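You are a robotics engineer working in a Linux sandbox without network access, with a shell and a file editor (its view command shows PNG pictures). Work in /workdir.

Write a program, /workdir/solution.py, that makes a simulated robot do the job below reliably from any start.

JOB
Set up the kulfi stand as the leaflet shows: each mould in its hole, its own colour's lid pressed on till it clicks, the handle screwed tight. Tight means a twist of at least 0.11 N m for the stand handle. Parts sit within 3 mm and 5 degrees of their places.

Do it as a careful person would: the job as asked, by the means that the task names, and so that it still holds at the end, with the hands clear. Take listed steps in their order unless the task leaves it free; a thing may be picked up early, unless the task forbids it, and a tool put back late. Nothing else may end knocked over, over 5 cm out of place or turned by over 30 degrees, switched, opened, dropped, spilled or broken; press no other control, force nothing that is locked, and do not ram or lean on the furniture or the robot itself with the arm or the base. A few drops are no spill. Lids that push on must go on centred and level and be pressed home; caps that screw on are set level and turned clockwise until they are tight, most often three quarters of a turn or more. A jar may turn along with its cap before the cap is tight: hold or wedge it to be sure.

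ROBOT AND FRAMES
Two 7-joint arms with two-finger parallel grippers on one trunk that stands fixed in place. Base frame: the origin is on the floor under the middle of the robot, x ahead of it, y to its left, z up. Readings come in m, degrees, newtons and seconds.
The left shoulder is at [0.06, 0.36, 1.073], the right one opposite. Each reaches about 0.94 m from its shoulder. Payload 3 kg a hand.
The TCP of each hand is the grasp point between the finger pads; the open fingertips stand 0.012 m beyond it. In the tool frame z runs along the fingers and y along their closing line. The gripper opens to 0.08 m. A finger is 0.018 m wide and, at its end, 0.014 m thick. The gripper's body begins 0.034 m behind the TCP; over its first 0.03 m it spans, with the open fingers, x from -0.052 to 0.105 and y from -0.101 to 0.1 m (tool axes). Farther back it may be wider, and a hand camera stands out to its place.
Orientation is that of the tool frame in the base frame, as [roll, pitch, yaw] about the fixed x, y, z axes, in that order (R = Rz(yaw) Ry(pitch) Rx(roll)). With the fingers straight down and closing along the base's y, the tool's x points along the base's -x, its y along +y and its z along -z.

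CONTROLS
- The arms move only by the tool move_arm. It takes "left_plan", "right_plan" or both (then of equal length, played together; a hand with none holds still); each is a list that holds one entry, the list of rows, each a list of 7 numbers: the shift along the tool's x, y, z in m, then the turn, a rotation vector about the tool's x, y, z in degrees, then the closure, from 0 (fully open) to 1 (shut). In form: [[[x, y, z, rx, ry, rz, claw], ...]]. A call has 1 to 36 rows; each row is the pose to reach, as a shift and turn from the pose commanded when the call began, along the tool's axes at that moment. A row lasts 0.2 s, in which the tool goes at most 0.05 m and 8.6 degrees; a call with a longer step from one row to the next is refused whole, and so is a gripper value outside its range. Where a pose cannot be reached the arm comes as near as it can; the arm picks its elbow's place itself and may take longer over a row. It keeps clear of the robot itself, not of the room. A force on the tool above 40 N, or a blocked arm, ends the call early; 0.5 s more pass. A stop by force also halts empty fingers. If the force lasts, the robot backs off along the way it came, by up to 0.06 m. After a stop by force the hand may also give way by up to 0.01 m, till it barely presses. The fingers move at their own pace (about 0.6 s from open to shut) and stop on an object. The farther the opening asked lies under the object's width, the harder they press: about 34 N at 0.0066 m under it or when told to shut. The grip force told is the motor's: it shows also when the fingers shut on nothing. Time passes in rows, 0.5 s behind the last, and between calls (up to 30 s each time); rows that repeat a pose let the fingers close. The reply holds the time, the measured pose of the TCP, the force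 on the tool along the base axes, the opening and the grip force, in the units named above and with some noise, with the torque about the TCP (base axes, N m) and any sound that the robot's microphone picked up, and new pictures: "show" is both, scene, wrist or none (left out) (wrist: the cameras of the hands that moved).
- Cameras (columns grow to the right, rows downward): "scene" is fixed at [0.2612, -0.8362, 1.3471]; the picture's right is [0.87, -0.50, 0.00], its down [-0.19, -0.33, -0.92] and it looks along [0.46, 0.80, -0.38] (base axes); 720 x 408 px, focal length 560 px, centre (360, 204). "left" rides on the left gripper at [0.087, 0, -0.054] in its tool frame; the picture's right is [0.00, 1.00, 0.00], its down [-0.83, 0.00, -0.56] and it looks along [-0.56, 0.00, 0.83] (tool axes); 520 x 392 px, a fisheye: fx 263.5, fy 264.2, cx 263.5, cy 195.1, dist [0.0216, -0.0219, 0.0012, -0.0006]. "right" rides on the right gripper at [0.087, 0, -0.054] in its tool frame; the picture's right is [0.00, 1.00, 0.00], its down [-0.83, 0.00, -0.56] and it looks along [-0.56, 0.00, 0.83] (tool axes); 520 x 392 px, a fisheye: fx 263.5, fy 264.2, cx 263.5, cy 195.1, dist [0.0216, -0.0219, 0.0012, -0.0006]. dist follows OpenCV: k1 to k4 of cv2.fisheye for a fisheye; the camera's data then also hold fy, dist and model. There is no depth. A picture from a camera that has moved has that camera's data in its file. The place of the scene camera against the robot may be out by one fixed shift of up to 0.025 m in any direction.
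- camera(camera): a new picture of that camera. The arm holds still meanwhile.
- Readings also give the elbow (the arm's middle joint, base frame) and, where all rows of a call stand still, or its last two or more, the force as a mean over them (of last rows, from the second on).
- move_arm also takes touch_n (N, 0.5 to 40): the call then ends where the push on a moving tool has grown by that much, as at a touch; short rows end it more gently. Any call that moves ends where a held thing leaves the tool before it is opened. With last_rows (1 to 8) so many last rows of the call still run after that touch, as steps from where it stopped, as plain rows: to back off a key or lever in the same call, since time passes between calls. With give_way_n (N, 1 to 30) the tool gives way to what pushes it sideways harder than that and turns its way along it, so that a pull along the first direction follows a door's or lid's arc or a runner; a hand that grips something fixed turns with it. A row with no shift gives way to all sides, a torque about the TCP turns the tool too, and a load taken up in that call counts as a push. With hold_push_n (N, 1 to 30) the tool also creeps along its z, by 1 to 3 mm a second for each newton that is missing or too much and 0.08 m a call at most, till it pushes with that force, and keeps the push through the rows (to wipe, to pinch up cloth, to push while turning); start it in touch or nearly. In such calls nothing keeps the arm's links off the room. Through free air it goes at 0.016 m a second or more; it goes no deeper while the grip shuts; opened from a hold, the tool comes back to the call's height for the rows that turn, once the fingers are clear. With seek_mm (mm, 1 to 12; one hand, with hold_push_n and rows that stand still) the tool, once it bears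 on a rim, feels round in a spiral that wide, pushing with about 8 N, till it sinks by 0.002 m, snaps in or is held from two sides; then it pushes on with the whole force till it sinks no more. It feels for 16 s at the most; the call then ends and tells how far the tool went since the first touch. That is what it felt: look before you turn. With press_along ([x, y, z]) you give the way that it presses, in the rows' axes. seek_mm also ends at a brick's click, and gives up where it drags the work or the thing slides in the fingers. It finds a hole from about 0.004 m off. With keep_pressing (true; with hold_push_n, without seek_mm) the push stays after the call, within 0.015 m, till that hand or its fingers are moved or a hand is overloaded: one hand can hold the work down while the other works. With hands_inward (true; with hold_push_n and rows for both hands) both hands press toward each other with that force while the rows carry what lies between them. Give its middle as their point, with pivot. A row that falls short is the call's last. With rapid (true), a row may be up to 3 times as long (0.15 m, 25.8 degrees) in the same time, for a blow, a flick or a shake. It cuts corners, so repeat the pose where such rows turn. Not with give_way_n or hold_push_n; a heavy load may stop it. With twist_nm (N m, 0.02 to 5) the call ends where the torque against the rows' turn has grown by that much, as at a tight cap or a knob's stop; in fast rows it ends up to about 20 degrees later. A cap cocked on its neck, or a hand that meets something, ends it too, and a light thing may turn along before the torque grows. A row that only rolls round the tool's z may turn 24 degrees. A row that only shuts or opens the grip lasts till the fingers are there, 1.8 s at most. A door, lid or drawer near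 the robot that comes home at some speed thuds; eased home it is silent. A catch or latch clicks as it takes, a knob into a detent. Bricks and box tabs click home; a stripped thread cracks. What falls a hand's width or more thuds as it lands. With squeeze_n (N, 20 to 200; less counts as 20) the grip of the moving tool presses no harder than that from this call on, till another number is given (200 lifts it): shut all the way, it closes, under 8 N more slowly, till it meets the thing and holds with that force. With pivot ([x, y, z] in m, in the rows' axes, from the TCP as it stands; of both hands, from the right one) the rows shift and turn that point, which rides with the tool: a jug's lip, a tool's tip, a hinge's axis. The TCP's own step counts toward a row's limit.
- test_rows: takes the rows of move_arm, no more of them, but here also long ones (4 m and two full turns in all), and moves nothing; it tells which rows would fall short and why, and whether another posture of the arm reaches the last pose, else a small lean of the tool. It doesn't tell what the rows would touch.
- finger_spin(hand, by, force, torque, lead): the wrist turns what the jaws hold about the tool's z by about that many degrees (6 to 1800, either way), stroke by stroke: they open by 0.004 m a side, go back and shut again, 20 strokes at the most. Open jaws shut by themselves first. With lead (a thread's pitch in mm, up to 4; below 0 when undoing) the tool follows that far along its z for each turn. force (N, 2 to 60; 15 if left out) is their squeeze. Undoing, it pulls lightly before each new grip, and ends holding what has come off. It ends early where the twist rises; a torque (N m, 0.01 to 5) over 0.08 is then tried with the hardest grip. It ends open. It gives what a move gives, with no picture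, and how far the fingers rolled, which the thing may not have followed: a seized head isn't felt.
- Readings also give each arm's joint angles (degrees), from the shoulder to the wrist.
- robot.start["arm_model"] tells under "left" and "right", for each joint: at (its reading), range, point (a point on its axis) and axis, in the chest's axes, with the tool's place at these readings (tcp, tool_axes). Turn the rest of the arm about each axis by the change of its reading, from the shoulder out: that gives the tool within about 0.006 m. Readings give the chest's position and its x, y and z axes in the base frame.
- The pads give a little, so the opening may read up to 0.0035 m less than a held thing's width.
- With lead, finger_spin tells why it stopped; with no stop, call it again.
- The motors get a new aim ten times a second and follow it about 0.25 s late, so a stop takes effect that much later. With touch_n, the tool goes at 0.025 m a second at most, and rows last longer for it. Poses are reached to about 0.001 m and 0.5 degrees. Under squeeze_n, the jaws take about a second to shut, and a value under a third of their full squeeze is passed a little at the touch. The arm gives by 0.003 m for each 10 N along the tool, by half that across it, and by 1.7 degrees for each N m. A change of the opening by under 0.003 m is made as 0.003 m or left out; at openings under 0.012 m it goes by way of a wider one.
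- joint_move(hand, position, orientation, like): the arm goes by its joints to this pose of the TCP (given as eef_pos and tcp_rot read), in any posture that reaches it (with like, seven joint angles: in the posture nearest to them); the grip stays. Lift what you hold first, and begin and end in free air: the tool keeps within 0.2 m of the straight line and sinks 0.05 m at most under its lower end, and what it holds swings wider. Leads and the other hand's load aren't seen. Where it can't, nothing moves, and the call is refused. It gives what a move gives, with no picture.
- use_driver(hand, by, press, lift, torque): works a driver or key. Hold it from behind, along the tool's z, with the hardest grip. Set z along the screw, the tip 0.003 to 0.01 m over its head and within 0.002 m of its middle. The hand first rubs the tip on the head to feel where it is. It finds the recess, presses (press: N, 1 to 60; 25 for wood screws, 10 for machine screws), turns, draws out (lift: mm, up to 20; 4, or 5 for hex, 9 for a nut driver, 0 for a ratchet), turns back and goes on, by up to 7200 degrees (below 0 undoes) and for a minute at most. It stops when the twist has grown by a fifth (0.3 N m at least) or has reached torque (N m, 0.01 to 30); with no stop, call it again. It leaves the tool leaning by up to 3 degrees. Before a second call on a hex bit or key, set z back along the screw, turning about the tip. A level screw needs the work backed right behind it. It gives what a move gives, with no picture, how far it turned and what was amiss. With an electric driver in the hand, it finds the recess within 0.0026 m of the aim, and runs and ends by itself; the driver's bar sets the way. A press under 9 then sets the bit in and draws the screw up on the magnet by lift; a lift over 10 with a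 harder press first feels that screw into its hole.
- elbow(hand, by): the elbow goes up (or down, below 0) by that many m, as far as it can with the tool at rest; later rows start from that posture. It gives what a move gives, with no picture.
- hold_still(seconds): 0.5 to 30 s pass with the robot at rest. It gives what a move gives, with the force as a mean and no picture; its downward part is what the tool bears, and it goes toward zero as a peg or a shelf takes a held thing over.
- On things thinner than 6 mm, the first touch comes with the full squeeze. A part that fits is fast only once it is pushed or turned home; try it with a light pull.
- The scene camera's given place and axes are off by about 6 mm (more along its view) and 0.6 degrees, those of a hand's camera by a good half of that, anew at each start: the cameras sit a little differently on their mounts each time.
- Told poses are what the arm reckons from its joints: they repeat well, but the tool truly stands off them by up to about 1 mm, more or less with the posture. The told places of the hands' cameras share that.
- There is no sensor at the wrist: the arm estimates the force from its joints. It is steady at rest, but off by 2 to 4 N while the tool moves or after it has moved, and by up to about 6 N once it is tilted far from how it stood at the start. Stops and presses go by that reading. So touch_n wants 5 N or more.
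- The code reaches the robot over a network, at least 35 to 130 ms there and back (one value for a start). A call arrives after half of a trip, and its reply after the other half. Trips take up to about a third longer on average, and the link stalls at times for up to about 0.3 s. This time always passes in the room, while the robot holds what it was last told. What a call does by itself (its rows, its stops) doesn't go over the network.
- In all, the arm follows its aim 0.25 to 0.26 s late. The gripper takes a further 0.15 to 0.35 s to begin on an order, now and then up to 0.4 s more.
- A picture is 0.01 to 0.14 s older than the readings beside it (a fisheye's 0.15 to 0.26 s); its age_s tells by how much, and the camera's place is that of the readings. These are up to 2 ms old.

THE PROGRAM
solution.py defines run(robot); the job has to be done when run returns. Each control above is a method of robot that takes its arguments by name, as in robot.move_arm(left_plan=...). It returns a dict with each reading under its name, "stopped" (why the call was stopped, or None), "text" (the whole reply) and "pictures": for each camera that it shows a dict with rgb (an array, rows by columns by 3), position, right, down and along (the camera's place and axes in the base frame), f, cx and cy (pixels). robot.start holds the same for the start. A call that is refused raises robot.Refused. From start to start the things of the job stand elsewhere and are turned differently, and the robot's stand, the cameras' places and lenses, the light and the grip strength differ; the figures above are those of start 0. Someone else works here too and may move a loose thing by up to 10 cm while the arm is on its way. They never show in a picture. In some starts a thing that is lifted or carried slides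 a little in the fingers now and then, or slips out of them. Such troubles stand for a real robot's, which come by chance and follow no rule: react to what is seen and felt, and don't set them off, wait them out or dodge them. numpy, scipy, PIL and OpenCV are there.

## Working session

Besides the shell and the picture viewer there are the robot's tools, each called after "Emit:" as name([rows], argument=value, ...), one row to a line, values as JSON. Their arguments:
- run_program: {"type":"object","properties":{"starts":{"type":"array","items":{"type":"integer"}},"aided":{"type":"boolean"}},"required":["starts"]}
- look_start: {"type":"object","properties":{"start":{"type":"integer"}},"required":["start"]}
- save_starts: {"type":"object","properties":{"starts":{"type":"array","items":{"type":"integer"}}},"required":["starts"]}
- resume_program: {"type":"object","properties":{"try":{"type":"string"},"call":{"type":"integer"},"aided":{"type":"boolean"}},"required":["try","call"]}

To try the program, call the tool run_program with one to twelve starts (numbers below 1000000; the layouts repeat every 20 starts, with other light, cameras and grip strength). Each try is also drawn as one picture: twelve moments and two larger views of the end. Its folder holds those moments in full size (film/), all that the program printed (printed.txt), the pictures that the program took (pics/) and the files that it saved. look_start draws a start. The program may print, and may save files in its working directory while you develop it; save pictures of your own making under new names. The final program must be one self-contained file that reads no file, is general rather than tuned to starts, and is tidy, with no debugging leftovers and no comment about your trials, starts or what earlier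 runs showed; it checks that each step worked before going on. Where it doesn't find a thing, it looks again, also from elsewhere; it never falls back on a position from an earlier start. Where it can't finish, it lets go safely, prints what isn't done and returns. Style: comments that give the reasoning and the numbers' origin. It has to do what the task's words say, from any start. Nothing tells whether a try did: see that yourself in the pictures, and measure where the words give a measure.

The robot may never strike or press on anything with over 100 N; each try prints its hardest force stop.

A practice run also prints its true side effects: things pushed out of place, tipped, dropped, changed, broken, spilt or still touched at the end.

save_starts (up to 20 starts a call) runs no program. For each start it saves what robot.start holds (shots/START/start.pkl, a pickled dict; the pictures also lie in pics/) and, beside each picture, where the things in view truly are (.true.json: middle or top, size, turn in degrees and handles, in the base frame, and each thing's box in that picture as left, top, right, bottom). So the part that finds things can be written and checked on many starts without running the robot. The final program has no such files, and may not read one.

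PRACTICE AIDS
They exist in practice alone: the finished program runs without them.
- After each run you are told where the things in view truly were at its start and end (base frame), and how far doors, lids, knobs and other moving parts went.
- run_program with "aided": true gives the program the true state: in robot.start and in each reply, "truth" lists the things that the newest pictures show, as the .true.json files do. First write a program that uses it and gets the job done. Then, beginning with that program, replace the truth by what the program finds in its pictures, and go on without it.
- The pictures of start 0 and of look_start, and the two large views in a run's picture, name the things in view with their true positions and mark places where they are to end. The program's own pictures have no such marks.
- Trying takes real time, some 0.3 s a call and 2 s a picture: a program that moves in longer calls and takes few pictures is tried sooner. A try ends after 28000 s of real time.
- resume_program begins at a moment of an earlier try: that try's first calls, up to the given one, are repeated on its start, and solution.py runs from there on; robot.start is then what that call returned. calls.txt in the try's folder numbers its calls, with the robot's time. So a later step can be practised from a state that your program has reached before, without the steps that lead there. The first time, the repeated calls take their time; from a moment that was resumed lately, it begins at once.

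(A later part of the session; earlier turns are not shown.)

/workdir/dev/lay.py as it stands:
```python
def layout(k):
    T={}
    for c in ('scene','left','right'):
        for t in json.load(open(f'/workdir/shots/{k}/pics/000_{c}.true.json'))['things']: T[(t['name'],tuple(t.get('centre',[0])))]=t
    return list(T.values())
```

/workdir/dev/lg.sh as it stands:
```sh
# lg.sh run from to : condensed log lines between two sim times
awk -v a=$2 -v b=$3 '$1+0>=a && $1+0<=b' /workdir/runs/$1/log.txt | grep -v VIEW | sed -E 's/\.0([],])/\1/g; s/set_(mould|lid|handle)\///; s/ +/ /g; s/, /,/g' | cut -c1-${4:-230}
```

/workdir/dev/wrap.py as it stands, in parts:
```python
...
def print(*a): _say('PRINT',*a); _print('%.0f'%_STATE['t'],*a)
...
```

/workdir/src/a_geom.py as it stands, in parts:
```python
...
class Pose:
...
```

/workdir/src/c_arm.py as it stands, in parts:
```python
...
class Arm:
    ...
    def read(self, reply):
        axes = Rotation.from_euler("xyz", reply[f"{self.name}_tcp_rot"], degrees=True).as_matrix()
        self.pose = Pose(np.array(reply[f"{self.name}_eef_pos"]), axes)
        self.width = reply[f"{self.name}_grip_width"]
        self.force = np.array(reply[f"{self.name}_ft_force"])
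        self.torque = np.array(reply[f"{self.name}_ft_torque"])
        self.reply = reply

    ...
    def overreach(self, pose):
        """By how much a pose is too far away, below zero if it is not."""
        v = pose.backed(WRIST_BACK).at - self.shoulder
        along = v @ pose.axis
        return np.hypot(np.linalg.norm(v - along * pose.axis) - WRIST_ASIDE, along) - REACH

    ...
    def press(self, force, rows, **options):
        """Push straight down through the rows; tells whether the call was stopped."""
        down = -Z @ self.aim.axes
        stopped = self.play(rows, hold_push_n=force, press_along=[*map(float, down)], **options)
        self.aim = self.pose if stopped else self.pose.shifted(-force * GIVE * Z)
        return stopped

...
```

```bash
cd /workdir && python3 - <<'EOF'
import re,glob,numpy as np
for f in sorted(glob.glob('runs/011_*/log.txt')):
    L=open(f).read().split('\n'); print(f[9:16], 'snaps',sum('snap' in l for l in L),'elbow',sum("'by'" in l for l in L), 'other sounds',[l.split('heard:')[1][:30] for l in L if 'heard' in l and 'snap' not in l])
    for l in L:
        m=re.search(r'HELD (\w+) q (\S+) change (\[.*?\]) (\[.*?\]) .*prior err (\[.*?\]) tilt (\S+)/(\S+)',l)
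        if m and '99' not in f:
            a=np.array(eval(m[4])); d=np.array(eval(m[3]))
            if abs(float(m[6])-float(m[7]))>4 or np.linalg.norm(d)>5.5: print('    ',l[:175])
    print('   widths',[ (l.split()[3].split('/')[1][:4],float(re.search(r' w (\S+)',l)[1])*1e3) for l in L if '/take' in l and 'squeeze_n\': 24' in l].__repr__().replace("'",'').replace('00000000000','').replace('99999999999','')[:330])
EOF
grep -h "'by'" runs/011_*/log.txt | sed -E 's/\.0([],])/\1/g; s/ +/ /g; s/, /,/g'| cut -c1-260 | head -8
```

```text
start20 snaps 6 elbow 0 other sounds []
      467.1 #211 HELD handle q 0.77 change [8.8, -0.4, -4.4] [-0.0, -7.8, 0.0] | fit err [2.0, 0.6, 2.6] tilt 8.1/0 | prior err [5.5, 3.2, -0.6] tilt 0.3/0 
      472.6 #215 HELD handle q 0.75 change [-0.5, 0.3, -1.5] [0.0, 2.0, -0.0] | fit err [1.1, 0.7, 3.8] tilt 2.1/8 | prior err [2.0, 0.8, 2.2] tilt 0.3/8 kept
   widths [(pick, 33.8), (hand, 34.5), (pick, 34.1), (hand, 34.5), (pick, 34.3), (hand, 34.5), (pick, 33.7), (hand, 35.5), (pick, 33.9), (hand, 35.0), (pick, 33.9), (hand, 34.5)]
start27 snaps 6 elbow 0 other sounds []
       98.6 #39 HELD mould q 0.89 change [-9.6, 1.1, 1.7] [-0.0, -2.1, -0.5] | fit err [-0.0, -0.7, 1.8] tilt 33.7/35 | prior err [0.7, -8.8, -4.2] tilt 35.8/35 
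      483.4 #211 HELD handle q 0.74 change [7.1, 0.9, -1.5] [0.5, -8.4, -0.1] | fit err [1.6, 1.6, -0.3] tilt 8.2/0 | prior err [3.4, 2.0, -1.0] tilt 0.3/0 
      490.6 #215 HELD handle q 0.70 change [-1.4, -0.1, -4.1] [-0.1, 4.6, 0.0] | fit err [0.3, 0.3, 3.2] tilt 4.9/9 | prior err [1.8, 1.2, -1.0] tilt 0.3/9 
   widths [(pick, 34.6), (hand, 35.3), (pick, 33.8), (hand, 34.4), (pick, 34.2), (hand, 34.6), (pick, 34.6), (hand, 34.9), (pick, 33.8), (hand, 34.4), (pick, 33.8), (hand, 34.4)]
start32 snaps 6 elbow 1 other sounds []
      181.9 #78 HELD mould q 0.80 change [1.0, 0.8, -3.0] [0.0, -17.0, -0.1] | fit err [0.7, 0.4, 1.1] tilt 18.5/19 | prior err [0.0, 9.4, 5.8] tilt 35.8/19 
      271.1 #118 HELD mould q 0.73 change [-2.2, -0.3, -0.4] [0.0, -8.8, 0.0] | fit err [-0.3, -1.0, 1.5] tilt 27.1/26 | prior err [-0.6, -7.8, 3.0] tilt 36.0/26 
      462.8 #212 HELD handle q 0.79 change [6.6, -0.2, -2.2] [0.4, -7.8, -0.1] | fit err [1.8, 0.6, 0.9] tilt 7.7/0 | prior err [3.1, 1.9, -0.5] tilt 0.2/0 
      468.2 #216 HELD handle q 0.73 change [-0.6, 0.3, -2.4] [-0.1, 2.1, 0.0] | fit err [1.1, 0.4, 3.0] tilt 2.1/8 | prior err [2.0, 0.5, 0.6] tilt 0.1/8 
   widths [(pick, 34.0), (hand, 34.4), (pick, 34.0), (hand, 34.6), (pick, 34.2), (hand, 34.6), (pick, 34.2), (hand, 34.6), (pick, 33.9), (hand, 34.6), (pick, 33.9), (hand, 34.6)]
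start41 snaps 6 elbow 0 other sounds []
   widths [(pick, 33.9), (hand, 34.5), (pick, 33.9), (hand, 34.5), (pick, 34.2), (hand, 34.5), (pick, 34.5), (hand, 34.5), (pick, 33.6), (hand, 34.5), (pick, 33.9), (hand, 34.5)]
start48 snaps 6 elbow 0 other sounds []
      208.6 #88 HELD mould q 0.69 change [6.9, 0.4, 0.6] [-0.2, 2.2, 1.1] | fit err [1.1, -2.5, 0.4] tilt 38.3/36 | prior err [-0.2, -8.4, 4.6] tilt 36.1/36 
      222.8 #94 HELD mould q 0.81 change [-5.2, -0.8, 4.7] [0.6, 2.0, -0.1] | fit err [3.3, -0.3, -2.3] tilt 2.2/3 | prior err [-1.1, 0.1, 1.4] tilt 0.2/3 
   widths [(pick, 42.0), (pick, 34.1), (hand, 35.3), (pick, 33.9), (hand, 34.5), (pick, 34.8), (hand, 34.5), (pick, 41.8), (hand, 34.5), (pick, 34.1), (hand, 34.5), (pick, 34.1), (hand, 34.5)]
start65 snaps 6 elbow 1 other sounds []
      111.1 #45 HELD mould q 0.87 change [4.8, -1.3, 3.6] [-0.1, 2.4, 0.0] | fit err [-0.1, -1.1, -0.5] tilt 2.3/1 | prior err [5.0, -4.4, 3.8] tilt 0.2/1 
   widths [(pick, 33.5), (hand, 34.7), (pick, 33.7), (hand, 39.5), (pick, 34.1), (hand, 34.5), (pick, 33.5), (hand, 34.5), (pick, 34.3), (hand, 34.5), (pick, 33.5), (hand, 34.5)]
start74 snaps 6 elbow 1 other sounds []
      272.1 #118 HELD mould q 0.86 change [-8.6, 0.3, 0.7] [-0.0, -1.5, -0.4] | fit err [0.1, -1.5, 0.6] tilt 34.4/35 | prior err [0.1, -7.9, -5.4] tilt 35.9/35 
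   widths [(pick, 34.3), (hand, 34.4), (pick, 33.6), (hand, 35.1), (pick, 34.3), (hand, 34.4), (pick, 34.9), (hand, 34.6), (pick, 33.9), (hand, 34.4), (pick, 33.5), (hand, 34.4)]
start99 snaps 4 elbow 0 other sounds []
   widths [(pick, 35.5), (hand, 35.3), (pick, 34.0), (hand, 34.4), (pick, 34.5), (hand, 34.4), (pick, 34.7), (hand, 34.7), (pick, 47.9), (pick, 47.9), (pick, 47.9), (pick, 47.9), (pick, 34.0), (hand, 34.4)]
 193.9 #84 l set_mould/hand_over 0 {'hand': 'left','by': 0.3} [526.2,289.4,1115.2] [179.7,5.2,179.9] w 0.0601 F [1.6,-0.3,0.5] T 0.05 q [-31,-22,37,132,14,62,-3] left hand out of reach,approached as far as the arm can: row 1
 154.6 #64 l set_mould/hand_over 0 {'hand': 'left','by': 0.3} [552.6,351.8,1111.7] [-179.9,4.7,-179.9] w 0.06 F [-0.7,0.8,0.6] T -0.16 q [39,-17,-36,129,-12,61,10] left hand out of reach,approached as far as the arm can: row 1
 150.1 #64 l set_mould/hand_over 0 {'hand': 'left','by': 0.3} [572.9,389.9,1112.4] [-179.9,5.2,179.8] w 0.0605 F [-1,1.2,-0.1] T -0.05 q [38,-13,-39,125,-10,60,4] left hand out of reach,approached as far as the arm can: row 1
```

```bash
cd /workdir && cat > /tmp/t9.py <<'EOF'
exec(open('/workdir/dev/vt.py').read())
import re
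rows=[]
for f in glob.glob('runs/011_*/log.txt'):
    for l in open(f):
        m=re.search(r'#\d+\s+([lr]) \S+ \d+ .*?(\[[^]]*\]) (\[[^]]*\]) w .* q (\[[^]]*\])',l)
        if m:
            a=Arm.__new__(Arm); a.shoulder=np.array([.06,.36*(1 if m[1]=='l' else -1),1.073]); q=eval(m[4])
            p=Pose(np.array(eval(m[2]))/1e3,Rotation.from_euler('xyz',eval(m[3]),degrees=True).as_matrix()); rows.append((a.overreach(p)*1e3,q[3],q[5],q[4]))
R=np.array(rows)
for lo,hi in((-30,-20),(-20,-10),(-10,-5),(-5,0),(0,4),(4,8),(8,12),(12,30)):
    s=R[(R[:,0]>lo)&(R[:,0]<=hi)]; 
    if len(s): print(lo,hi,len(s),'q4',s[:,1].min(),s[:,1].max())
print('q6 range',R[:,2].min(),R[:,2].max(),'q4max',R[:,1].max())
EOF
python3 /tmp/t9.py; grep -h -E "tighten" runs/011_start41/log.txt | grep -v VIEW | sed -E 's/\.0([],])/\1/g; s/ +/ /g; s/, /,/g; s/ q \[[^]]*\]//; s/hold_push_n/hp/' | cut -c1-190 | tail -22; grep -h "torque grew" runs/011_*/log.txt | sed -E 's/ +/ /g; s/\[.*\] T/T/; s/ q \[[^]]*\]//' | cut -c1-140; grep -h -A1 "torque grew" runs/011_*/log.txt | grep "tighten 6" | sed -E 's/ +/ /g; s/\[.*\] T/T/; s/ q \[[^]]*\]//'
```

```text
-30 -20 31 q4 64.0 68.0
-20 -10 37 q4 58.0 63.0
-10 -5 43 q4 54.0 58.0
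-5 0 24 q4 50.0 55.0
0 4 16 q4 5.0 51.0
4 8 16 q4 5.0 48.0
8 12 1 q4 42.0 42.0
12 30 2 q4 28.0 36.0
q6 range 14.0 116.0 q4max 148.0
 536.8 #243 l tighten/take 2 {'squeeze_n': 200} [736.4,88.5,1014.4] [-180,0.1,-127.1] w 0.0302 F [-0.4,-0.9,0.7] T -0.02
 538.0 #244 l tighten 3 {'hp': 13} [736.3,88.3,1014.4] [-180,0.1,-127.1] w 0.0302 F [-2.2,0,13] T -0.03
 546.6 #245 l tighten 30 {'hp': 13,'twist_nm': 0.25} [736.2,87.5,1014.1] [180,0,52.7] w 0.0304 F [-3.8,1.6,13] T -0.05
 547.4 #246 l tighten 1 [736.3,87.5,1014.1] [180,0,52.7] w 0.0304 F [-3.1,0.9,7.1] T -0.06 miss [0.1,0,0]
 549.3 #247 l tighten/let_go 2 [736.2,87.5,1014.1] [179.9,0,52.7] w 0.0505 F [-1.2,-0.6,1.1] T -0.06
 551.7 #248 l tighten 9 [736.3,88,1009.7] [179.7,0.2,-126.2] w 0.0505 F [-1.4,0.6,-0.1] T 0.03
 552.5 #249 l tighten 1 [736.1,87.9,1014.5] [-179.7,-0.1,-127.7] w 0.0505 F [-1,0.2,0.3] T 0.03 miss [-0.3,-0.6,-0.1]
 554.4 #250 l tighten/take 2 {'squeeze_n': 200} [736.7,88.3,1014.6] [-179.7,-0.1,-127.7] w 0.0302 F [-0.7,0.7,0.1] T 0.09
 555.6 #251 l tighten 3 {'hp': 13} [736.7,88.3,1014.6] [-179.7,-0.1,-127.7] w 0.0302 F [-3,1.6,12.5] T 0.09
 562.7 #252 l tighten 30 {'hp': 13,'twist_nm': 0.25} [736.3,87.4,1014] [179.6,0.2,52.7] w 0.0302 F [-4.4,0,12.7] T 0.11
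 563.5 #253 l tighten 1 [736.4,87.4,1014] [179.6,0.2,52.7] w 0.0302 F [-3.2,-0.7,7.9] T 0.11 miss [0.1,0,0]
 565.3 #254 l tighten/let_go 2 [736.3,87.4,1014] [179.6,0.2,52.7] w 0.0502 F [-1.2,0.5,0.2] T -0.04
 567.7 #255 l tighten 9 [736.4,88.7,1009.6] [-179.5,-0.1,-127] w 0.0502 F [-2.5,0.2,0.7] T -0.01
 568.5 #256 l tighten 1 [736.3,87.9,1014.2] [-180,0.1,-127.2] w 0.0502 F [-1.1,0,0.4] T -0.09 miss [-0.1,-0.6,-0.4]
 570.1 #257 l tighten/take 2 {'squeeze_n': 200} [736.4,87.8,1014.2] [-180,0.1,-127.2] w 0.0302 F [-0.5,-0.4,0.4] T -0.08
 571.4 #258 l tighten 3 {'hp': 13} [736.4,87.8,1014.2] [-180,0.1,-127.2] w 0.0302 F [-3.1,1.1,12.7] T -0.09
 572.5 #259 l tighten 30 {'hp': 13,'twist_nm': 0.25} [737.4,88.3,1014.2] [-179.7,0.3,-133.2] w 0.0302 F [0,-0.3,-0.2] T 0.07 stopped in row 3 (left hand): the torque grew by the amount asked
 574.3 #260 l tighten 6 {'hp': 13} [738.1,87.5,1013.9] [-179.6,0.3,-138.7] w 0.0302 F [-3.3,0.9,13.6] T 0.36
 575.1 #261 l tighten 1 [738.1,87.5,1013.9] [-179.6,0.3,-138.8] w 0.0302 F [-1.8,0.5,7.3] T 0.34 miss [0,0,0]
 577.0 #262 l tighten/let_go 2 [738.1,87.5,1013.9] [-179.6,0.3,-138.7] w 0.0502 F [-1.3,1.3,-0.1] T 0.02
 578.4 #263 l tighten 4 [737.1,88,1069] [-179.6,0.3,-139.6] w 0.0502 F [-1.5,-0.9,-0.5] T -0.02 miss [-1,0.5,-4.9]
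 580.2 #264 l tighten 5 [737.7,87.9,1068.9] [179.9,0.2,112.4] w 0.0502 F [-1.3,0.5,0.2] T -0.03
 559.9 #257 r tighten 30 {'hold_push_n': 13, 'twist_nm': 0.25} T -0.14 stopped in row 30 (right hand): the torque grew by the amount asked; 
 554.8 #258 r tighten 30 {'hold_push_n': 13, 'twist_nm': 0.25} T 0.19 stopped in row 30 (right hand): the torque grew by the amount asked; t
 572.5 #259 l tighten 30 {'hold_push_n': 13, 'twist_nm': 0.25} T 0.07 stopped in row 3 (left hand): the torque grew by the amount asked; the
 595.2 #269 l tighten 30 {'hold_push_n': 13, 'twist_nm': 0.25} T -0.31 stopped in row 2 (left hand): the torque grew by the amount asked; th
 569.7 #260 l tighten 30 {'hold_push_n': 13, 'twist_nm': 0.25} T 0.19 stopped in row 2 (left hand): the torque grew by the amount asked; the
 573.5 #264 l tighten 30 {'hold_push_n': 13, 'twist_nm': 0.25} T 0.17 stopped in row 30 (left hand): the torque grew by the amount asked; th
 585.0 #272 l tighten 30 {'hold_push_n': 13, 'twist_nm': 0.25} T -0.03 stopped in row 3 (left hand): the torque grew by the amount asked; th
 752.6 #380 l tighten 30 {'hold_push_n': 13, 'twist_nm': 0.25} T -0.02 stops so far: 1, the hardest at 40 N stopped in row 30 (left hand): t
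 763.5 #388 l tighten 30 {'hold_push_n': 13, 'twist_nm': 0.25} T -0.01 stops so far: 1, the hardest at 40 N stopped in row 3 (left hand): th
 561.7 #258 r tighten 6 {'hold_push_n': 13} T 0.28
 556.5 #259 r tighten 6 {'hold_push_n': 13} T 0.4
 574.3 #260 l tighten 6 {'hold_push_n': 13} T 0.36
 597.0 #270 l tighten 6 {'hold_push_n': 13} T 0.22
 571.5 #261 l tighten 6 {'hold_push_n': 13} T 0.43
 575.2 #265 l tighten 6 {'hold_push_n': 13} T 0.14
 586.8 #273 l tighten 6 {'hold_push_n': 13} T 0.46
 754.4 #381 l tighten 6 {'hold_push_n': 13} T 0.12 stops so far: 1, the hardest at 40 N
 765.3 #389 l tighten 6 {'hold_push_n': 13} T 0.32 stops so far: 1, the hardest at 40 N
```

```bash
cd /workdir; wc -l src/*.py dev/*; cat src/a_geom.py
```

```text
  172 src/a_geom.py
  364 src/b_vision.py
  169 src/c_arm.py
  488 src/d_job.py
   38 dev/base.py
    3 dev/build.sh
   36 dev/cam.py
   19 dev/e1.py
   64 dev/e2.py
   25 dev/e3.py
   23 dev/e4.py
   19 dev/e5.py
    5 dev/lay.py
    2 dev/lg.sh
   16 dev/mont.py
   44 dev/shape.py
   43 dev/vt.py
   73 dev/wrap.py
 1603 total
"""Set up the kulfi stand: six moulds, their six lids, then the handle.

The moulds lie on their sides, so one hand picks each up by its cone and offers it to the other,
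which takes it by the neck and lowers it into its hole. Lids and handle go straight to the stand.
Everything is found by fitting the outline of its shape to the hand cameras' pictures, just before
it is used. Lengths are in m, angles in degrees, forces in N, all in the base frame.
"""
from dataclasses import dataclass
from functools import cached_property
from itertools import product

import cv2
import numpy as np
from scipy.ndimage import gaussian_filter1d
from scipy.spatial.transform import Rotation

X, Y, Z = np.eye(3)

# The leaflet's plan, hole by hole, anticlockwise seen from above and starting with the far left
# hole (30 degrees left of straight ahead). Its steps 2 and 4 deal with the first three holes of
# ORDER, steps 3 and 5 with the other three, and step 6 is the handle.
PLAN = ("pink", "green", "orange", "pink", "green", "orange")
FIRST_HOLE = 30
ORDER = (0, 5, 4, 3, 2, 1)

# Measured sizes of the worktop, the trays and the stand.
WORKTOP = 0.860
TRAY_FLOOR = WORKTOP + 0.004
PLATE_TOP = WORKTOP + 0.082
PLATE_RADIUS = 0.089
HOLE_RING = 0.060
HOLE_RADIUS = 0.0202

# Measured shapes. Each is a stack of truncated cones (from, to, radius at from, radius at to)
# along the part's axis, with zero at the face that is on top when the part is in its place.
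SHAPES = {
    "mould": ((-0.087, -0.018, 0.0104, 0.019), (-0.018, -0.013, 0.0221, 0.0221), (-0.013, 0.0, 0.0189, 0.0189)),
    "lid": ((-0.0172, -0.0014, 0.0231, 0.0231), (-0.0014, 0.0, 0.0231, 0.0218)),
    "handle": ((-0.0745, -0.061, 0.011, 0.011), (-0.061, -0.052, 0.011, 0.007), (-0.052, -0.0175, 0.007, 0.007),
               (-0.0175, -0.0037, 0.0157, 0.0157), (-0.0037, 0.0, 0.0157, 0.013)),
}
KNOB_SHAPE = SHAPES["handle"][3:]
STAND_SHAPE = ((-0.082, 0.0, PLATE_RADIUS, PLATE_RADIUS),)
# How far each part's top stands over the plate when it is home, and what shows of it there.
SEATED_TOP = {"mould": 0.018, "lid": 0.0207, "handle": 0.075}
SEATED_SHAPES = {"mould": ((-0.017, -0.0137, 0.0225, 0.0225), (-0.0137, -0.0008, 0.0194, 0.0194)),
                 "lid": ((-0.0203, -0.017, 0.0225, 0.0225), *SHAPES["lid"]), "handle": SHAPES["handle"]}
# A mould on its side rests on tip and flange, which raises its axis by this angle.
MOULD_SLOPE = 9
# How high the middle of each part's top face is over the tray's floor as the part waits to be picked.
LYING_TOP = {"mould": 0.0245, "lid": 0.0175, "handle": 0.0755}
HUES = {"pink": 340, "orange": 30, "green": 101}


class Setback(Exception):
    """A step went wrong in a way that a fresh attempt may put right."""


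# ---------------------------------------------------------------------------------- geometry

def unit(v):
    return v / (np.linalg.norm(v, axis=-1, keepdims=True) + 1e-12)


def turn(axis, degrees):
    return Rotation.from_rotvec(np.multiply(axis, degrees), degrees=True).as_matrix()


def heading(degrees):
    a = np.radians(degrees)
    return np.stack([np.cos(a), np.sin(a), np.zeros_like(a)], -1)


def bearing(v):
    return np.degrees(np.arctan2(v[1], v[0]))


def wrapped(degrees, period=360):
    return (degrees + period / 2) % period - period / 2


def angle_between(a, b):
    return np.degrees(np.arctan2(np.linalg.norm(np.cross(a, b)), a @ b))


def swing(a, b):
    """The smallest rotation that takes direction a to direction b."""
    return turn(unit(np.cross(a, b)), angle_between(a, b))


def hand_axes(yaw, lean):
    """Fingers down, leaning towards the heading yaw, with the camera on the side they lean from."""
    return turn(Z, yaw) @ turn(Y, 180 - lean)


@dataclass(eq=False)
class Pose:
    at: np.ndarray
    axes: np.ndarray

    @property
    def axis(self):
        return self.axes[:, 2]

    def __matmul__(self, other):
        return Pose(self.at + self.axes @ other.at, self.axes @ other.axes)

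    def inverse(self):
        return Pose(-self.axes.T @ self.at, self.axes.T)

    def shifted(self, by):
        return Pose(self.at + by, self.axes)

    def backed(self, by):
        return self.shifted(-by * self.axis)

    def raised_to(self, height):
        return self.shifted(max(0, height - self.at[2]) * Z)

    def nudged(self, step):
        """Moved by step[:3] and turned about its own place by the rotation vector step[3:] (radians)."""
        return Pose(self.at + step[:3], Rotation.from_rotvec(step[3:]).as_matrix() @ self.axes)

    def local(self, points):
        return (points - self.at) @ self.axes

    def world(self, points):
        return self.at + points @ self.axes.T

    def distance(self, other):
        return np.linalg.norm(self.at - other.at)


ORIGIN = Pose(np.zeros(3), np.eye(3))


def pointing(at, axis=Z):
    """A pose for a round thing, of which only the place and the axis matter."""
    side = unit(np.cross(X if abs(axis[0]) < 0.9 else Y, axis))
    return Pose(np.array(at, float), np.column_stack([side, np.cross(axis, side), axis]))


def pierces(shape, pose, eye, points, upto=np.inf):
    """Tell which sight lines from the eye through the points meet a shape; upto=1 ends them at the points."""
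    e, d = pose.local(eye), (points - eye) @ pose.axes
    rise = np.where(abs(d[..., 2]) < 1e-9, 1e-9, d[..., 2])
    met = np.zeros(rise.shape, bool)
    for s0, s1, r0, r1 in shape:
        # Within a cone's slab, (distance from the axis)^2 - radius^2 is a parabola along the line.
        slope = (r1 - r0) / (s1 - s0)
        ends = (s0 - e[2]) / rise, (s1 - e[2]) / rise
        first, last = np.maximum(np.minimum(*ends), 0), np.minimum(np.maximum(*ends), upto)
        r = r0 + slope * (e[2] - s0)
        a = (d[..., :2] ** 2).sum(-1) - (slope * rise) ** 2
        b = d[..., :2] @ e[:2] - slope * rise * r
        c = e[:2] @ e[:2] - r * r
        for t in (first, last, np.clip(-b / (a + 1e-15), first, last)):
            met |= (first < last) & (a * t * t + 2 * b * t + c < 0)
    return met


def gap(shape, pose, points):
    """The distance of each point from a shape, below zero inside it."""
    p = pose.local(points)
    off_axis, along = np.hypot(p[..., 0], p[..., 1]), p[..., 2]
    gaps = []
    for s0, s1, r0, r1 in shape:
        a, b = off_axis - np.interp(along, (s0, s1), (r0, r1)), np.maximum(s0 - along, along - s1)
        gaps.append(np.where((a > 0) & (b > 0), np.hypot(a, b), np.maximum(a, b)))
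    return np.min(gaps, axis=0)
```

```bash
cd /workdir; cat src/b_vision.py
```

```text
# ------------------------------------------------------------------------------------ vision

class View:
    """A hand camera's picture, with the pose of the tool and the shapes of the hand that are in the way."""

    def __init__(self, picture, tool, screens, mount_error=ORIGIN):
        self.picture, self.tool, self.screens = picture, tool, screens
        self.told = Pose(np.array(picture["position"]),
                         np.column_stack([picture[k] for k in ("right", "down", "along")]))
        self.camera, self.calibrated = self.told @ mount_error, mount_error is not ORIGIN
        self.focal = np.array([picture["f"], picture["fy"]])
        self.centre = np.array([picture["cx"], picture["cy"]])
        self.maps = {}

    @property
    def eye(self):
        return self.camera.at

    def pixels(self, points):
        """OpenCV's fisheye model."""
        p = self.camera.local(points)
        r = np.hypot(p[..., 0], p[..., 1]) + 1e-12
        t = np.arctan2(r, p[..., 2])
        bent = t * np.polyval([*self.picture["dist"][::-1], 1], np.minimum(t, 1.5) ** 2)
        return self.centre + self.focal * p[..., :2] * (bent / r)[..., None]

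    def shows(self, points, screens=()):
        # The picture is black beyond about one focal length from its centre.
        uv = self.pixels(points)
        shown = ((uv > 3) & (uv < np.array(self.picture["rgb"].shape[1::-1]) - 4)).all(-1)
        shown &= np.linalg.norm(uv - self.centre, axis=-1) < 0.96 * self.focal[0]
        for shape, pose in (*self.screens, *screens):
            shown &= ~pierces(shape, pose, self.eye, points, upto=1)
        return shown

    def sample(self, image, points):
        uv = self.pixels(points).astype(np.float32)
        return cv2.remap(image, uv[..., 0], uv[..., 1], cv2.INTER_LINEAR)

    @cached_property
    def smooth(self):
        return cv2.GaussianBlur(self.picture["rgb"].astype(np.float32), (0, 0), 0.7)

    @cached_property
    def brightness(self):
        return self.smooth.max(-1) + 15

    def strength(self, colour):
        """How much of a colour each pixel has. Being linear in the light, it keeps blurred edges in place."""
        if colour not in self.maps:
            r, g, b = np.moveaxis(self.smooth, -1, 0)
            chroma = (r - (g + b) / 2) + 0.866j * (g - b)
            if colour == "white":
                value = (r + g + b) / 3 - abs(chroma)
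            else:
                chroma = chroma * np.exp(-1j * np.radians(HUES[colour]))
                value = np.maximum(chroma.real - abs(chroma.imag), 0)
            self.maps[colour] = value.astype(np.float32)
        return self.maps[colour]

    def likeness(self, colour):
        """From 0 to 1, how surely each pixel has the colour, in light or shade."""
        if colour == "white":
            return np.clip(self.strength(colour) / 140, 0, 1)
        # The granite is a dull orange, so the orange parts (saturation over 0.6) get a higher bar.
        least = 0.40 if colour == "orange" else 0.15
        return np.clip((self.strength(colour) / self.brightness - least) / 0.12, 0, 1)


def silhouette(shape, pose, eye):
    """Points on a shape's outline as seen from the eye, and the outward direction at each."""
    e = pose.local(eye)
    points, tangents = [], []
    for s0, s1, r0, r1 in shape:
        for s, r in ((s0, r0), (s1, r1)):
            out = heading(np.linspace(0, 360, int(r * 3000), endpoint=False))
            points.append(r * out + s * Z)
            tangents.append(np.cross(Z, out))
        slope = (r1 - r0) / (s1 - s0)
        graze = (r0 + slope * (e[2] - s0)) / (np.hypot(e[0], e[1]) + 1e-9)
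        if abs(graze) < 1:
            s = np.arange(s0 + 0.001, s1, 0.002)[:, None]
            for side in (-1, 1):
                out = heading(bearing(e) + side * np.degrees(np.arccos(graze)))
                points.append((r0 + slope * (s - s0)) * out + s * Z)
                tangents.append(np.tile(Z + slope * out, (len(s), 1)))
    # Of all these rims and flanks, the outline is what has the shape on one side only.
    points = pose.world(np.vstack(points))
    normals = unit(np.cross(np.vstack(tangents) @ pose.axes.T, points - eye))
    ahead, behind = (pierces(shape, pose, eye, points + k * normals) for k in (0.0002, -0.0002))
    normals[ahead] *= -1
    return points[ahead != behind], normals[ahead != behind]


def circle(pose, radius, eye, count):
    out = heading(np.linspace(0, 360, count, endpoint=False)) @ pose.axes.T
    points = pose.at + radius * out
    normals = unit(np.cross(np.cross(pose.axis, out), points - eye))
    return points, normals * np.sign((normals * out).sum(-1))[:, None]


def hole_pose(stand, hole, height=0.0):
    """The pose that far over a hole's middle; hole None is the stud in the middle of the plate."""
    return stand @ ORIGIN.shifted(height * Z + (0 if hole is None else HOLE_RING * heading(60 * hole)))


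def levelled(stand):
    """A fit lets the stand's height and tilt give a little; they are known, and must not drift from fit to fit."""
    return Pose(np.r_[stand.at[:2], PLATE_TOP], turn(Z, bearing(stand.axes[:, 0])))


def seated_solids(stand, seated):
    return {hole: (SEATED_SHAPES[kind], hole_pose(stand, hole, SEATED_TOP[kind])) for hole, kind in seated.items()}


def find_edges(view, colour, points, normals, span):
    """Search across an outline, span pixels each way, for the step down from the thing's colour.

    Gives the step's offset, a weight for its clearness and the size of a pixel there.
    """
    pixel = np.linalg.norm(points - view.eye, axis=-1) / view.focal[0]
    if not len(points):
        return pixel, pixel, pixel
    steps = np.arange(-span - 2, span + 2.01, 0.25)
    lines = points[:, None] + (pixel[:, None] * steps)[..., None] * normals[:, None]
    # A wide search would catch on shadows, which the likeness hardly shows.
    image = 60 * view.likeness(colour) if span > 14 else view.strength(colour)
    fall = -4 * gaussian_filter1d(view.sample(image, lines), 3, axis=1, order=1, mode="nearest")
    peak = np.zeros(fall.shape, bool)
    peak[:, 1:-1] = (fall[:, 1:-1] >= fall[:, :-2]) & (fall[:, 1:-1] > fall[:, 2:])
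    score = np.where(peak & (abs(steps) <= span), fall * np.exp(-0.5 * (steps / span) ** 2), 0)
    best = np.clip(score.argmax(1), 1, len(steps) - 2)
    before, top, after = (fall[np.arange(len(points)), best + k] for k in (-1, 0, 1))
    offset = steps[best] + 0.25 * np.clip(0.5 * (after - before) / (2 * top - before - after + 1e-9), -1, 1)
    # Grain makes slopes of up to 1.5 grey levels a pixel.
    weight = np.where(score.max(1) > 0, np.clip((top - 1.5) / 6, 0, 1), 0)
    return offset * pixel, weight, pixel


def part_outline(view, shape, colour, screens=()):
    """The visible outline of one part as a function of its pose, in the form that fit() takes."""
    def outline(pose):
        points, normals = silhouette(shape, pose, view.eye)
        shown = view.shows(points, screens)
        return [(view, colour, points[shown], normals[shown])]
    return outline


def stand_outline(view, seated, screens=()):
    """The same for the stand: its rim, its empty holes and the parts that are in it."""
    def outline(pose):
        solids = seated_solids(pose, seated)
        rings = [circle(pose, PLATE_RADIUS, view.eye, 120)]
        for hole in set(range(6)) - set(seated):
            points, normals = circle(hole_pose(pose, hole), HOLE_RADIUS, view.eye, 45)
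            rings.append((points, -normals))
        points, normals = (np.vstack(column) for column in zip(*rings))
        shown = view.shows(points, (*screens, *solids.values()))
        pieces = [(view, "white", points[shown], normals[shown])]
        for hole in set(seated) - {None}:
            others = [solid for k, solid in solids.items() if k != hole]
            pieces += part_outline(view, solids[hole][0], PLAN[hole], (*screens, *others))(solids[hole][1])
        return pieces
    return outline


def measure(pieces, span):
    """For all pieces of an outline: points, normals, and what find_edges gives for them."""
    found = [(*piece[2:], *find_edges(*piece, span)) for piece in pieces]
    return (np.concatenate(column) for column in zip(*found))


def agreement(pieces, within=0.001):
    """The share of an outline that has an edge in the picture within a small distance or 1.5 pixels."""
    _, _, offsets, weights, pixel = measure(pieces, 4)
    if len(offsets) < 20:
        return 0.0
    return float(np.mean((weights > 0.2) & (abs(offsets) < np.maximum(within, 1.5 * pixel))))


def motion_rows(points, normals, about):
    """How far a small shift and turn carries each point along its normal."""
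    return np.hstack([normals, np.cross(points - about, normals)])


def robust_step(rows, offsets, weights, scale, prior_rows, prior_offsets):
    """Least squares that gives up on edges lying more than a few times scale from the rest."""
    step = np.zeros(rows.shape[1])
    for soften in (4, 2, 1, 1):
        w = weights / (1 + ((rows @ step - offsets) / (soften * scale)) ** 2) ** 2 / (2 * scale) ** 2
        step = np.linalg.solve((rows.T * w) @ rows + prior_rows.T @ prior_rows,
                               (rows.T * w) @ offsets + prior_rows.T @ prior_offsets)
    return step


def fit(outline, guess, leeway, frame=ORIGIN.axes, spans=(12, 8, 4, 3, 2)):
    """Pull an outline onto the picture's edges; gives the agreement and the pose.

    leeway is how far the guess may be off along and about the three axes of frame.
    """
    prior = np.kron(np.eye(2), frame.T) / np.r_[leeway[:3], np.radians(leeway[3:])][:, None]
    pose, moved = guess, np.zeros(6)
    for span in spans:
        points, normals, offsets, weights, pixel = measure(outline(pose), span)
        step = robust_step(motion_rows(points, normals, pose.at), offsets, weights, pixel * max(0.7, span / 4),
                           prior, -prior @ moved)
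        pose, moved = pose.nudged(step), moved + step
    return agreement(outline(pose)), pose


def best_fit(fits):
    return max(fits, key=lambda found: found[0], default=(0.0, None))


def calibrate(views, stand):
    """Find how a hand's camera sits on its mount from views of the empty stand at different hand angles.

    The unknowns are the mount's error (6), the stand's pose (6) and the arm's own error in each
    view (3). Gives the worst agreement, the mount's error and the stand's pose.
    """
    leeway = np.r_[[0.004] * 3, np.radians([0.4] * 3), 0.02, 0.02, 0.0003, np.radians([0.05, 0.05, 10]),
                   [0.0004] * (3 * len(views))]
    error, stand, moved = ORIGIN, levelled(stand), np.zeros(len(leeway))
    for span in (14, 10, 6, 4, 2, 2):
        blocks, scores = [], []
        for k, view in enumerate(views):
            own = slice(12 + 3 * k, 15 + 3 * k)
            view.camera = view.told @ error
            pieces = stand_outline(view, {})(stand.shifted(moved[own]))
            points, normals, *edges = measure(pieces, span)
            rows = np.zeros((len(points), len(leeway)))
            rows[:, :6] = -motion_rows(view.camera.local(points), normals @ view.camera.axes, 0)
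            rows[:, 6:12] = motion_rows(points, normals, stand.at)
            rows[:, own] = normals
            blocks.append((rows, *edges))
            scores.append(agreement(pieces))
        rows, offsets, weights, pixel = (np.concatenate(column) for column in zip(*blocks))
        step = robust_step(rows, offsets, weights, pixel * max(0.7, span / 4), np.diag(1 / leeway), -moved / leeway)
        error, stand, moved = error @ ORIGIN.nudged(step[:6]), stand.nudged(step[6:12]), moved + step
    return min(scores), error, stand


CELL = 0.002


def grid(centre, half):
    steps = np.arange(-round(half / CELL), round(half / CELL) + 1) * CELL
    return centre + steps[:, None, None] * X + steps[None, :, None] * Y


def footprint(shape, pose, half):
    """Which cells of a grid round the origin a shape covers when seen from straight above."""
    return pierces(shape, pose, 100 * Z, grid(np.zeros(3), half))


def spots(view, likeness, centre, half, footprints, least, most):
    """Where one of the footprints matches the picture laid onto the level plane through centre.

    Gives the best few as (place, index of the footprint). The match is the likeness inside the
    footprint less that in a band 4 to 10 mm outside it.
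    """
    cells = grid(centre, half)
    plane = view.sample(likeness, cells)
    scores = []
    for inside in footprints:
        away = cv2.distanceTransform((~inside).astype(np.uint8), cv2.DIST_L2, 3)
        band = (away >= 2) & (away <= 5)
        scores.append(cv2.filter2D(plane, -1, (inside / inside.sum() - band / band.sum()).astype(np.float32)))
    score, which = np.max(scores, axis=0), np.argmax(scores, axis=0)
    peaks = np.argwhere((score >= cv2.dilate(score, np.ones((15, 15), np.uint8))) & (score > least))
    return [(cells[p], which[p]) for p in sorted(map(tuple, peaks), key=lambda p: -score[p])[:most]]


# The stand only slides and turns, but a camera that is not yet calibrated also sees it higher or lower.
STAND_LEEWAY = (0.01, 0.01, 0.0003, 0.05, 0.05, 10)
UNCALIBRATED_LEEWAY = (0.01, 0.01, 0.004, 0.4, 0.4, 10)


def search_stand(view, near, half, seated, screens=()):
    """Search for the stand round a pose, turned by less than half the angle between two holes."""
    poses = [Pose(np.zeros(3), turn(Z, by) @ near.axes) for by in range(-30, 30, 5)]
    footprints = [footprint(STAND_SHAPE, ORIGIN, 0.1) for _ in poses]
    for plate, pose in zip(footprints, poses):
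        for hole in set(range(6)) - set(seated):
            plate &= ~footprint(((-0.01, 0, HOLE_RADIUS, HOLE_RADIUS),), hole_pose(pose, hole), 0.1)
    likeness = np.max([view.likeness(colour) for colour in ("white", *(HUES if seated else ()))], axis=0)
    outline = stand_outline(view, seated, screens)
    leeway = STAND_LEEWAY if view.calibrated else UNCALIBRATED_LEEWAY
    return best_fit(fit(outline, poses[k].shifted(at), leeway)
                    for at, k in spots(view, likeness, near.at, half, footprints, 0.1, 6))


def resting_poses(kind):
    """How a loose part lies, with its middle at the origin, and how high that is over what it lies on."""
    if kind == "mould":
        axes = [turn(Z, yaw) @ turn(Y, -MOULD_SLOPE) @ X for yaw in range(0, 360, 15)]
        return [pointing(0.044 * axis, axis) for axis in axes], 0.018
    if kind == "lid":
        return [pointing(0.005 * Z)], 0.012
    return [pointing(0.008 * Z)], 0.068


def stands_out(pieces):
    """The share of an outline that has the part's colour 3 mm inside it and not 3 mm outside."""
    (view, colour, points, normals), = pieces
    if len(points) < 20:
        return 0.0
    inside, outside = view.sample(view.likeness(colour), points + np.multiply.outer((-0.003, 0.003), normals))
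    bar = 0.65 * max(np.median(inside), 0.6)
    return float(np.mean((inside > bar) & (outside < bar)))


def fit_loose(view, kind, colour, guess):
    """Fit a part that rests on the worktop or a tray, so that its height and tilt are nearly known."""
    # The handle's white foot is lost against its white holder, so only the knob is fitted.
    outline = part_outline(view, KNOB_SHAPE if kind == "handle" else SHAPES[kind], colour)
    score, pose = fit(outline, guess, (0.01, 0.01, 0.0015, 0.3, 0.3, 10))
    # A height that is known tells the distance better than the part's apparent size does.
    over_tray = pose.at[2] - TRAY_FLOOR - LYING_TOP[kind]
    if abs(over_tray) < 0.0025:
        sight = (pose.at - view.eye) / (pose.at - view.eye)[2]
        score, pose = fit(outline, pose.shifted(-over_tray * sight), (0.01, 0.01, 0.0003, 0.3, 0.3, 10), spans=(4, 3, 2))
    if kind != "handle":
        return stands_out(outline(pose)), pose
    # Under a true knob there is a white stem, which in shade is still 0.4 times as bright.
    stem = view.sample(view.strength(colour), pose.world(np.linspace(0, -0.07, 15)[None, :, None] * Z))
    return min(score, stands_out(outline(pose))) * (stem.min() > 0.35 * stem.max()), pose


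def search_loose(view, kind, colour, centre, half):
    """The loose parts of one kind and colour that the view shows round a place, best first."""
    poses, height = resting_poses(kind)
    footprints = [footprint(SHAPES[kind], pose, 0.062) for pose in poses]
    centre = np.r_[centre[:2], TRAY_FLOOR + height]
    fits = [fit_loose(view, kind, colour, poses[k].shifted(at))
            for at, k in spots(view, view.likeness(colour), centre, half, footprints, 0.2, 12)]
    found = [pose for score, pose in sorted(fits, key=lambda f: -f[0]) if score > 0.66]
    if kind == "lid":
        # From above, the wide end of a mould looks much like a lid.
        moulds = search_loose(view, "mould", colour, centre, half + 0.04)
        found = [pose for pose in found if all(gap(SHAPES["mould"], mould, pose.at) > 0.01 for mould in moulds)]
    return found




def fit_held(views, tool, part):
    """Find how a part sits in a hand; gives the agreement and its pose in tool axes.

    Between flat pads it can slide and pitch, and rock a little; it turns about the TCP as it does.
    """
    outlines = [part_outline(view, part.shape, part.colour) for view in views]
    rock = 4 if part.kind == "mould" else 1

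    def outline(pose):
        return [piece for one in outlines for piece in one(pose @ part.pose)]
    leeway = (0.004, 0.001, 0.004, rock, 6, rock)
    score, pose = fit(outline, tool, leeway, tool.axes)
    slides = [Pose(np.array([x, 0, z]), turn(Y, pitch))
              for x, z, pitch in product((0, -0.009, 0.009), (0, 0.009), (0, -18, 18))]
    slid = best_fit(fit(outline, tool @ slide, leeway, tool.axes, (28, 18, 12, 8, 4, 3, 2)) for slide in slides)
    # Starting afresh from the better fit frees it from the pull of its first guess.
    score, pose = fit(outline, slid[1] if slid[0] > score + 0.04 else pose, leeway, tool.axes, (6, 4, 3, 2))
    return score, tool.inverse() @ pose @ part.pose
```

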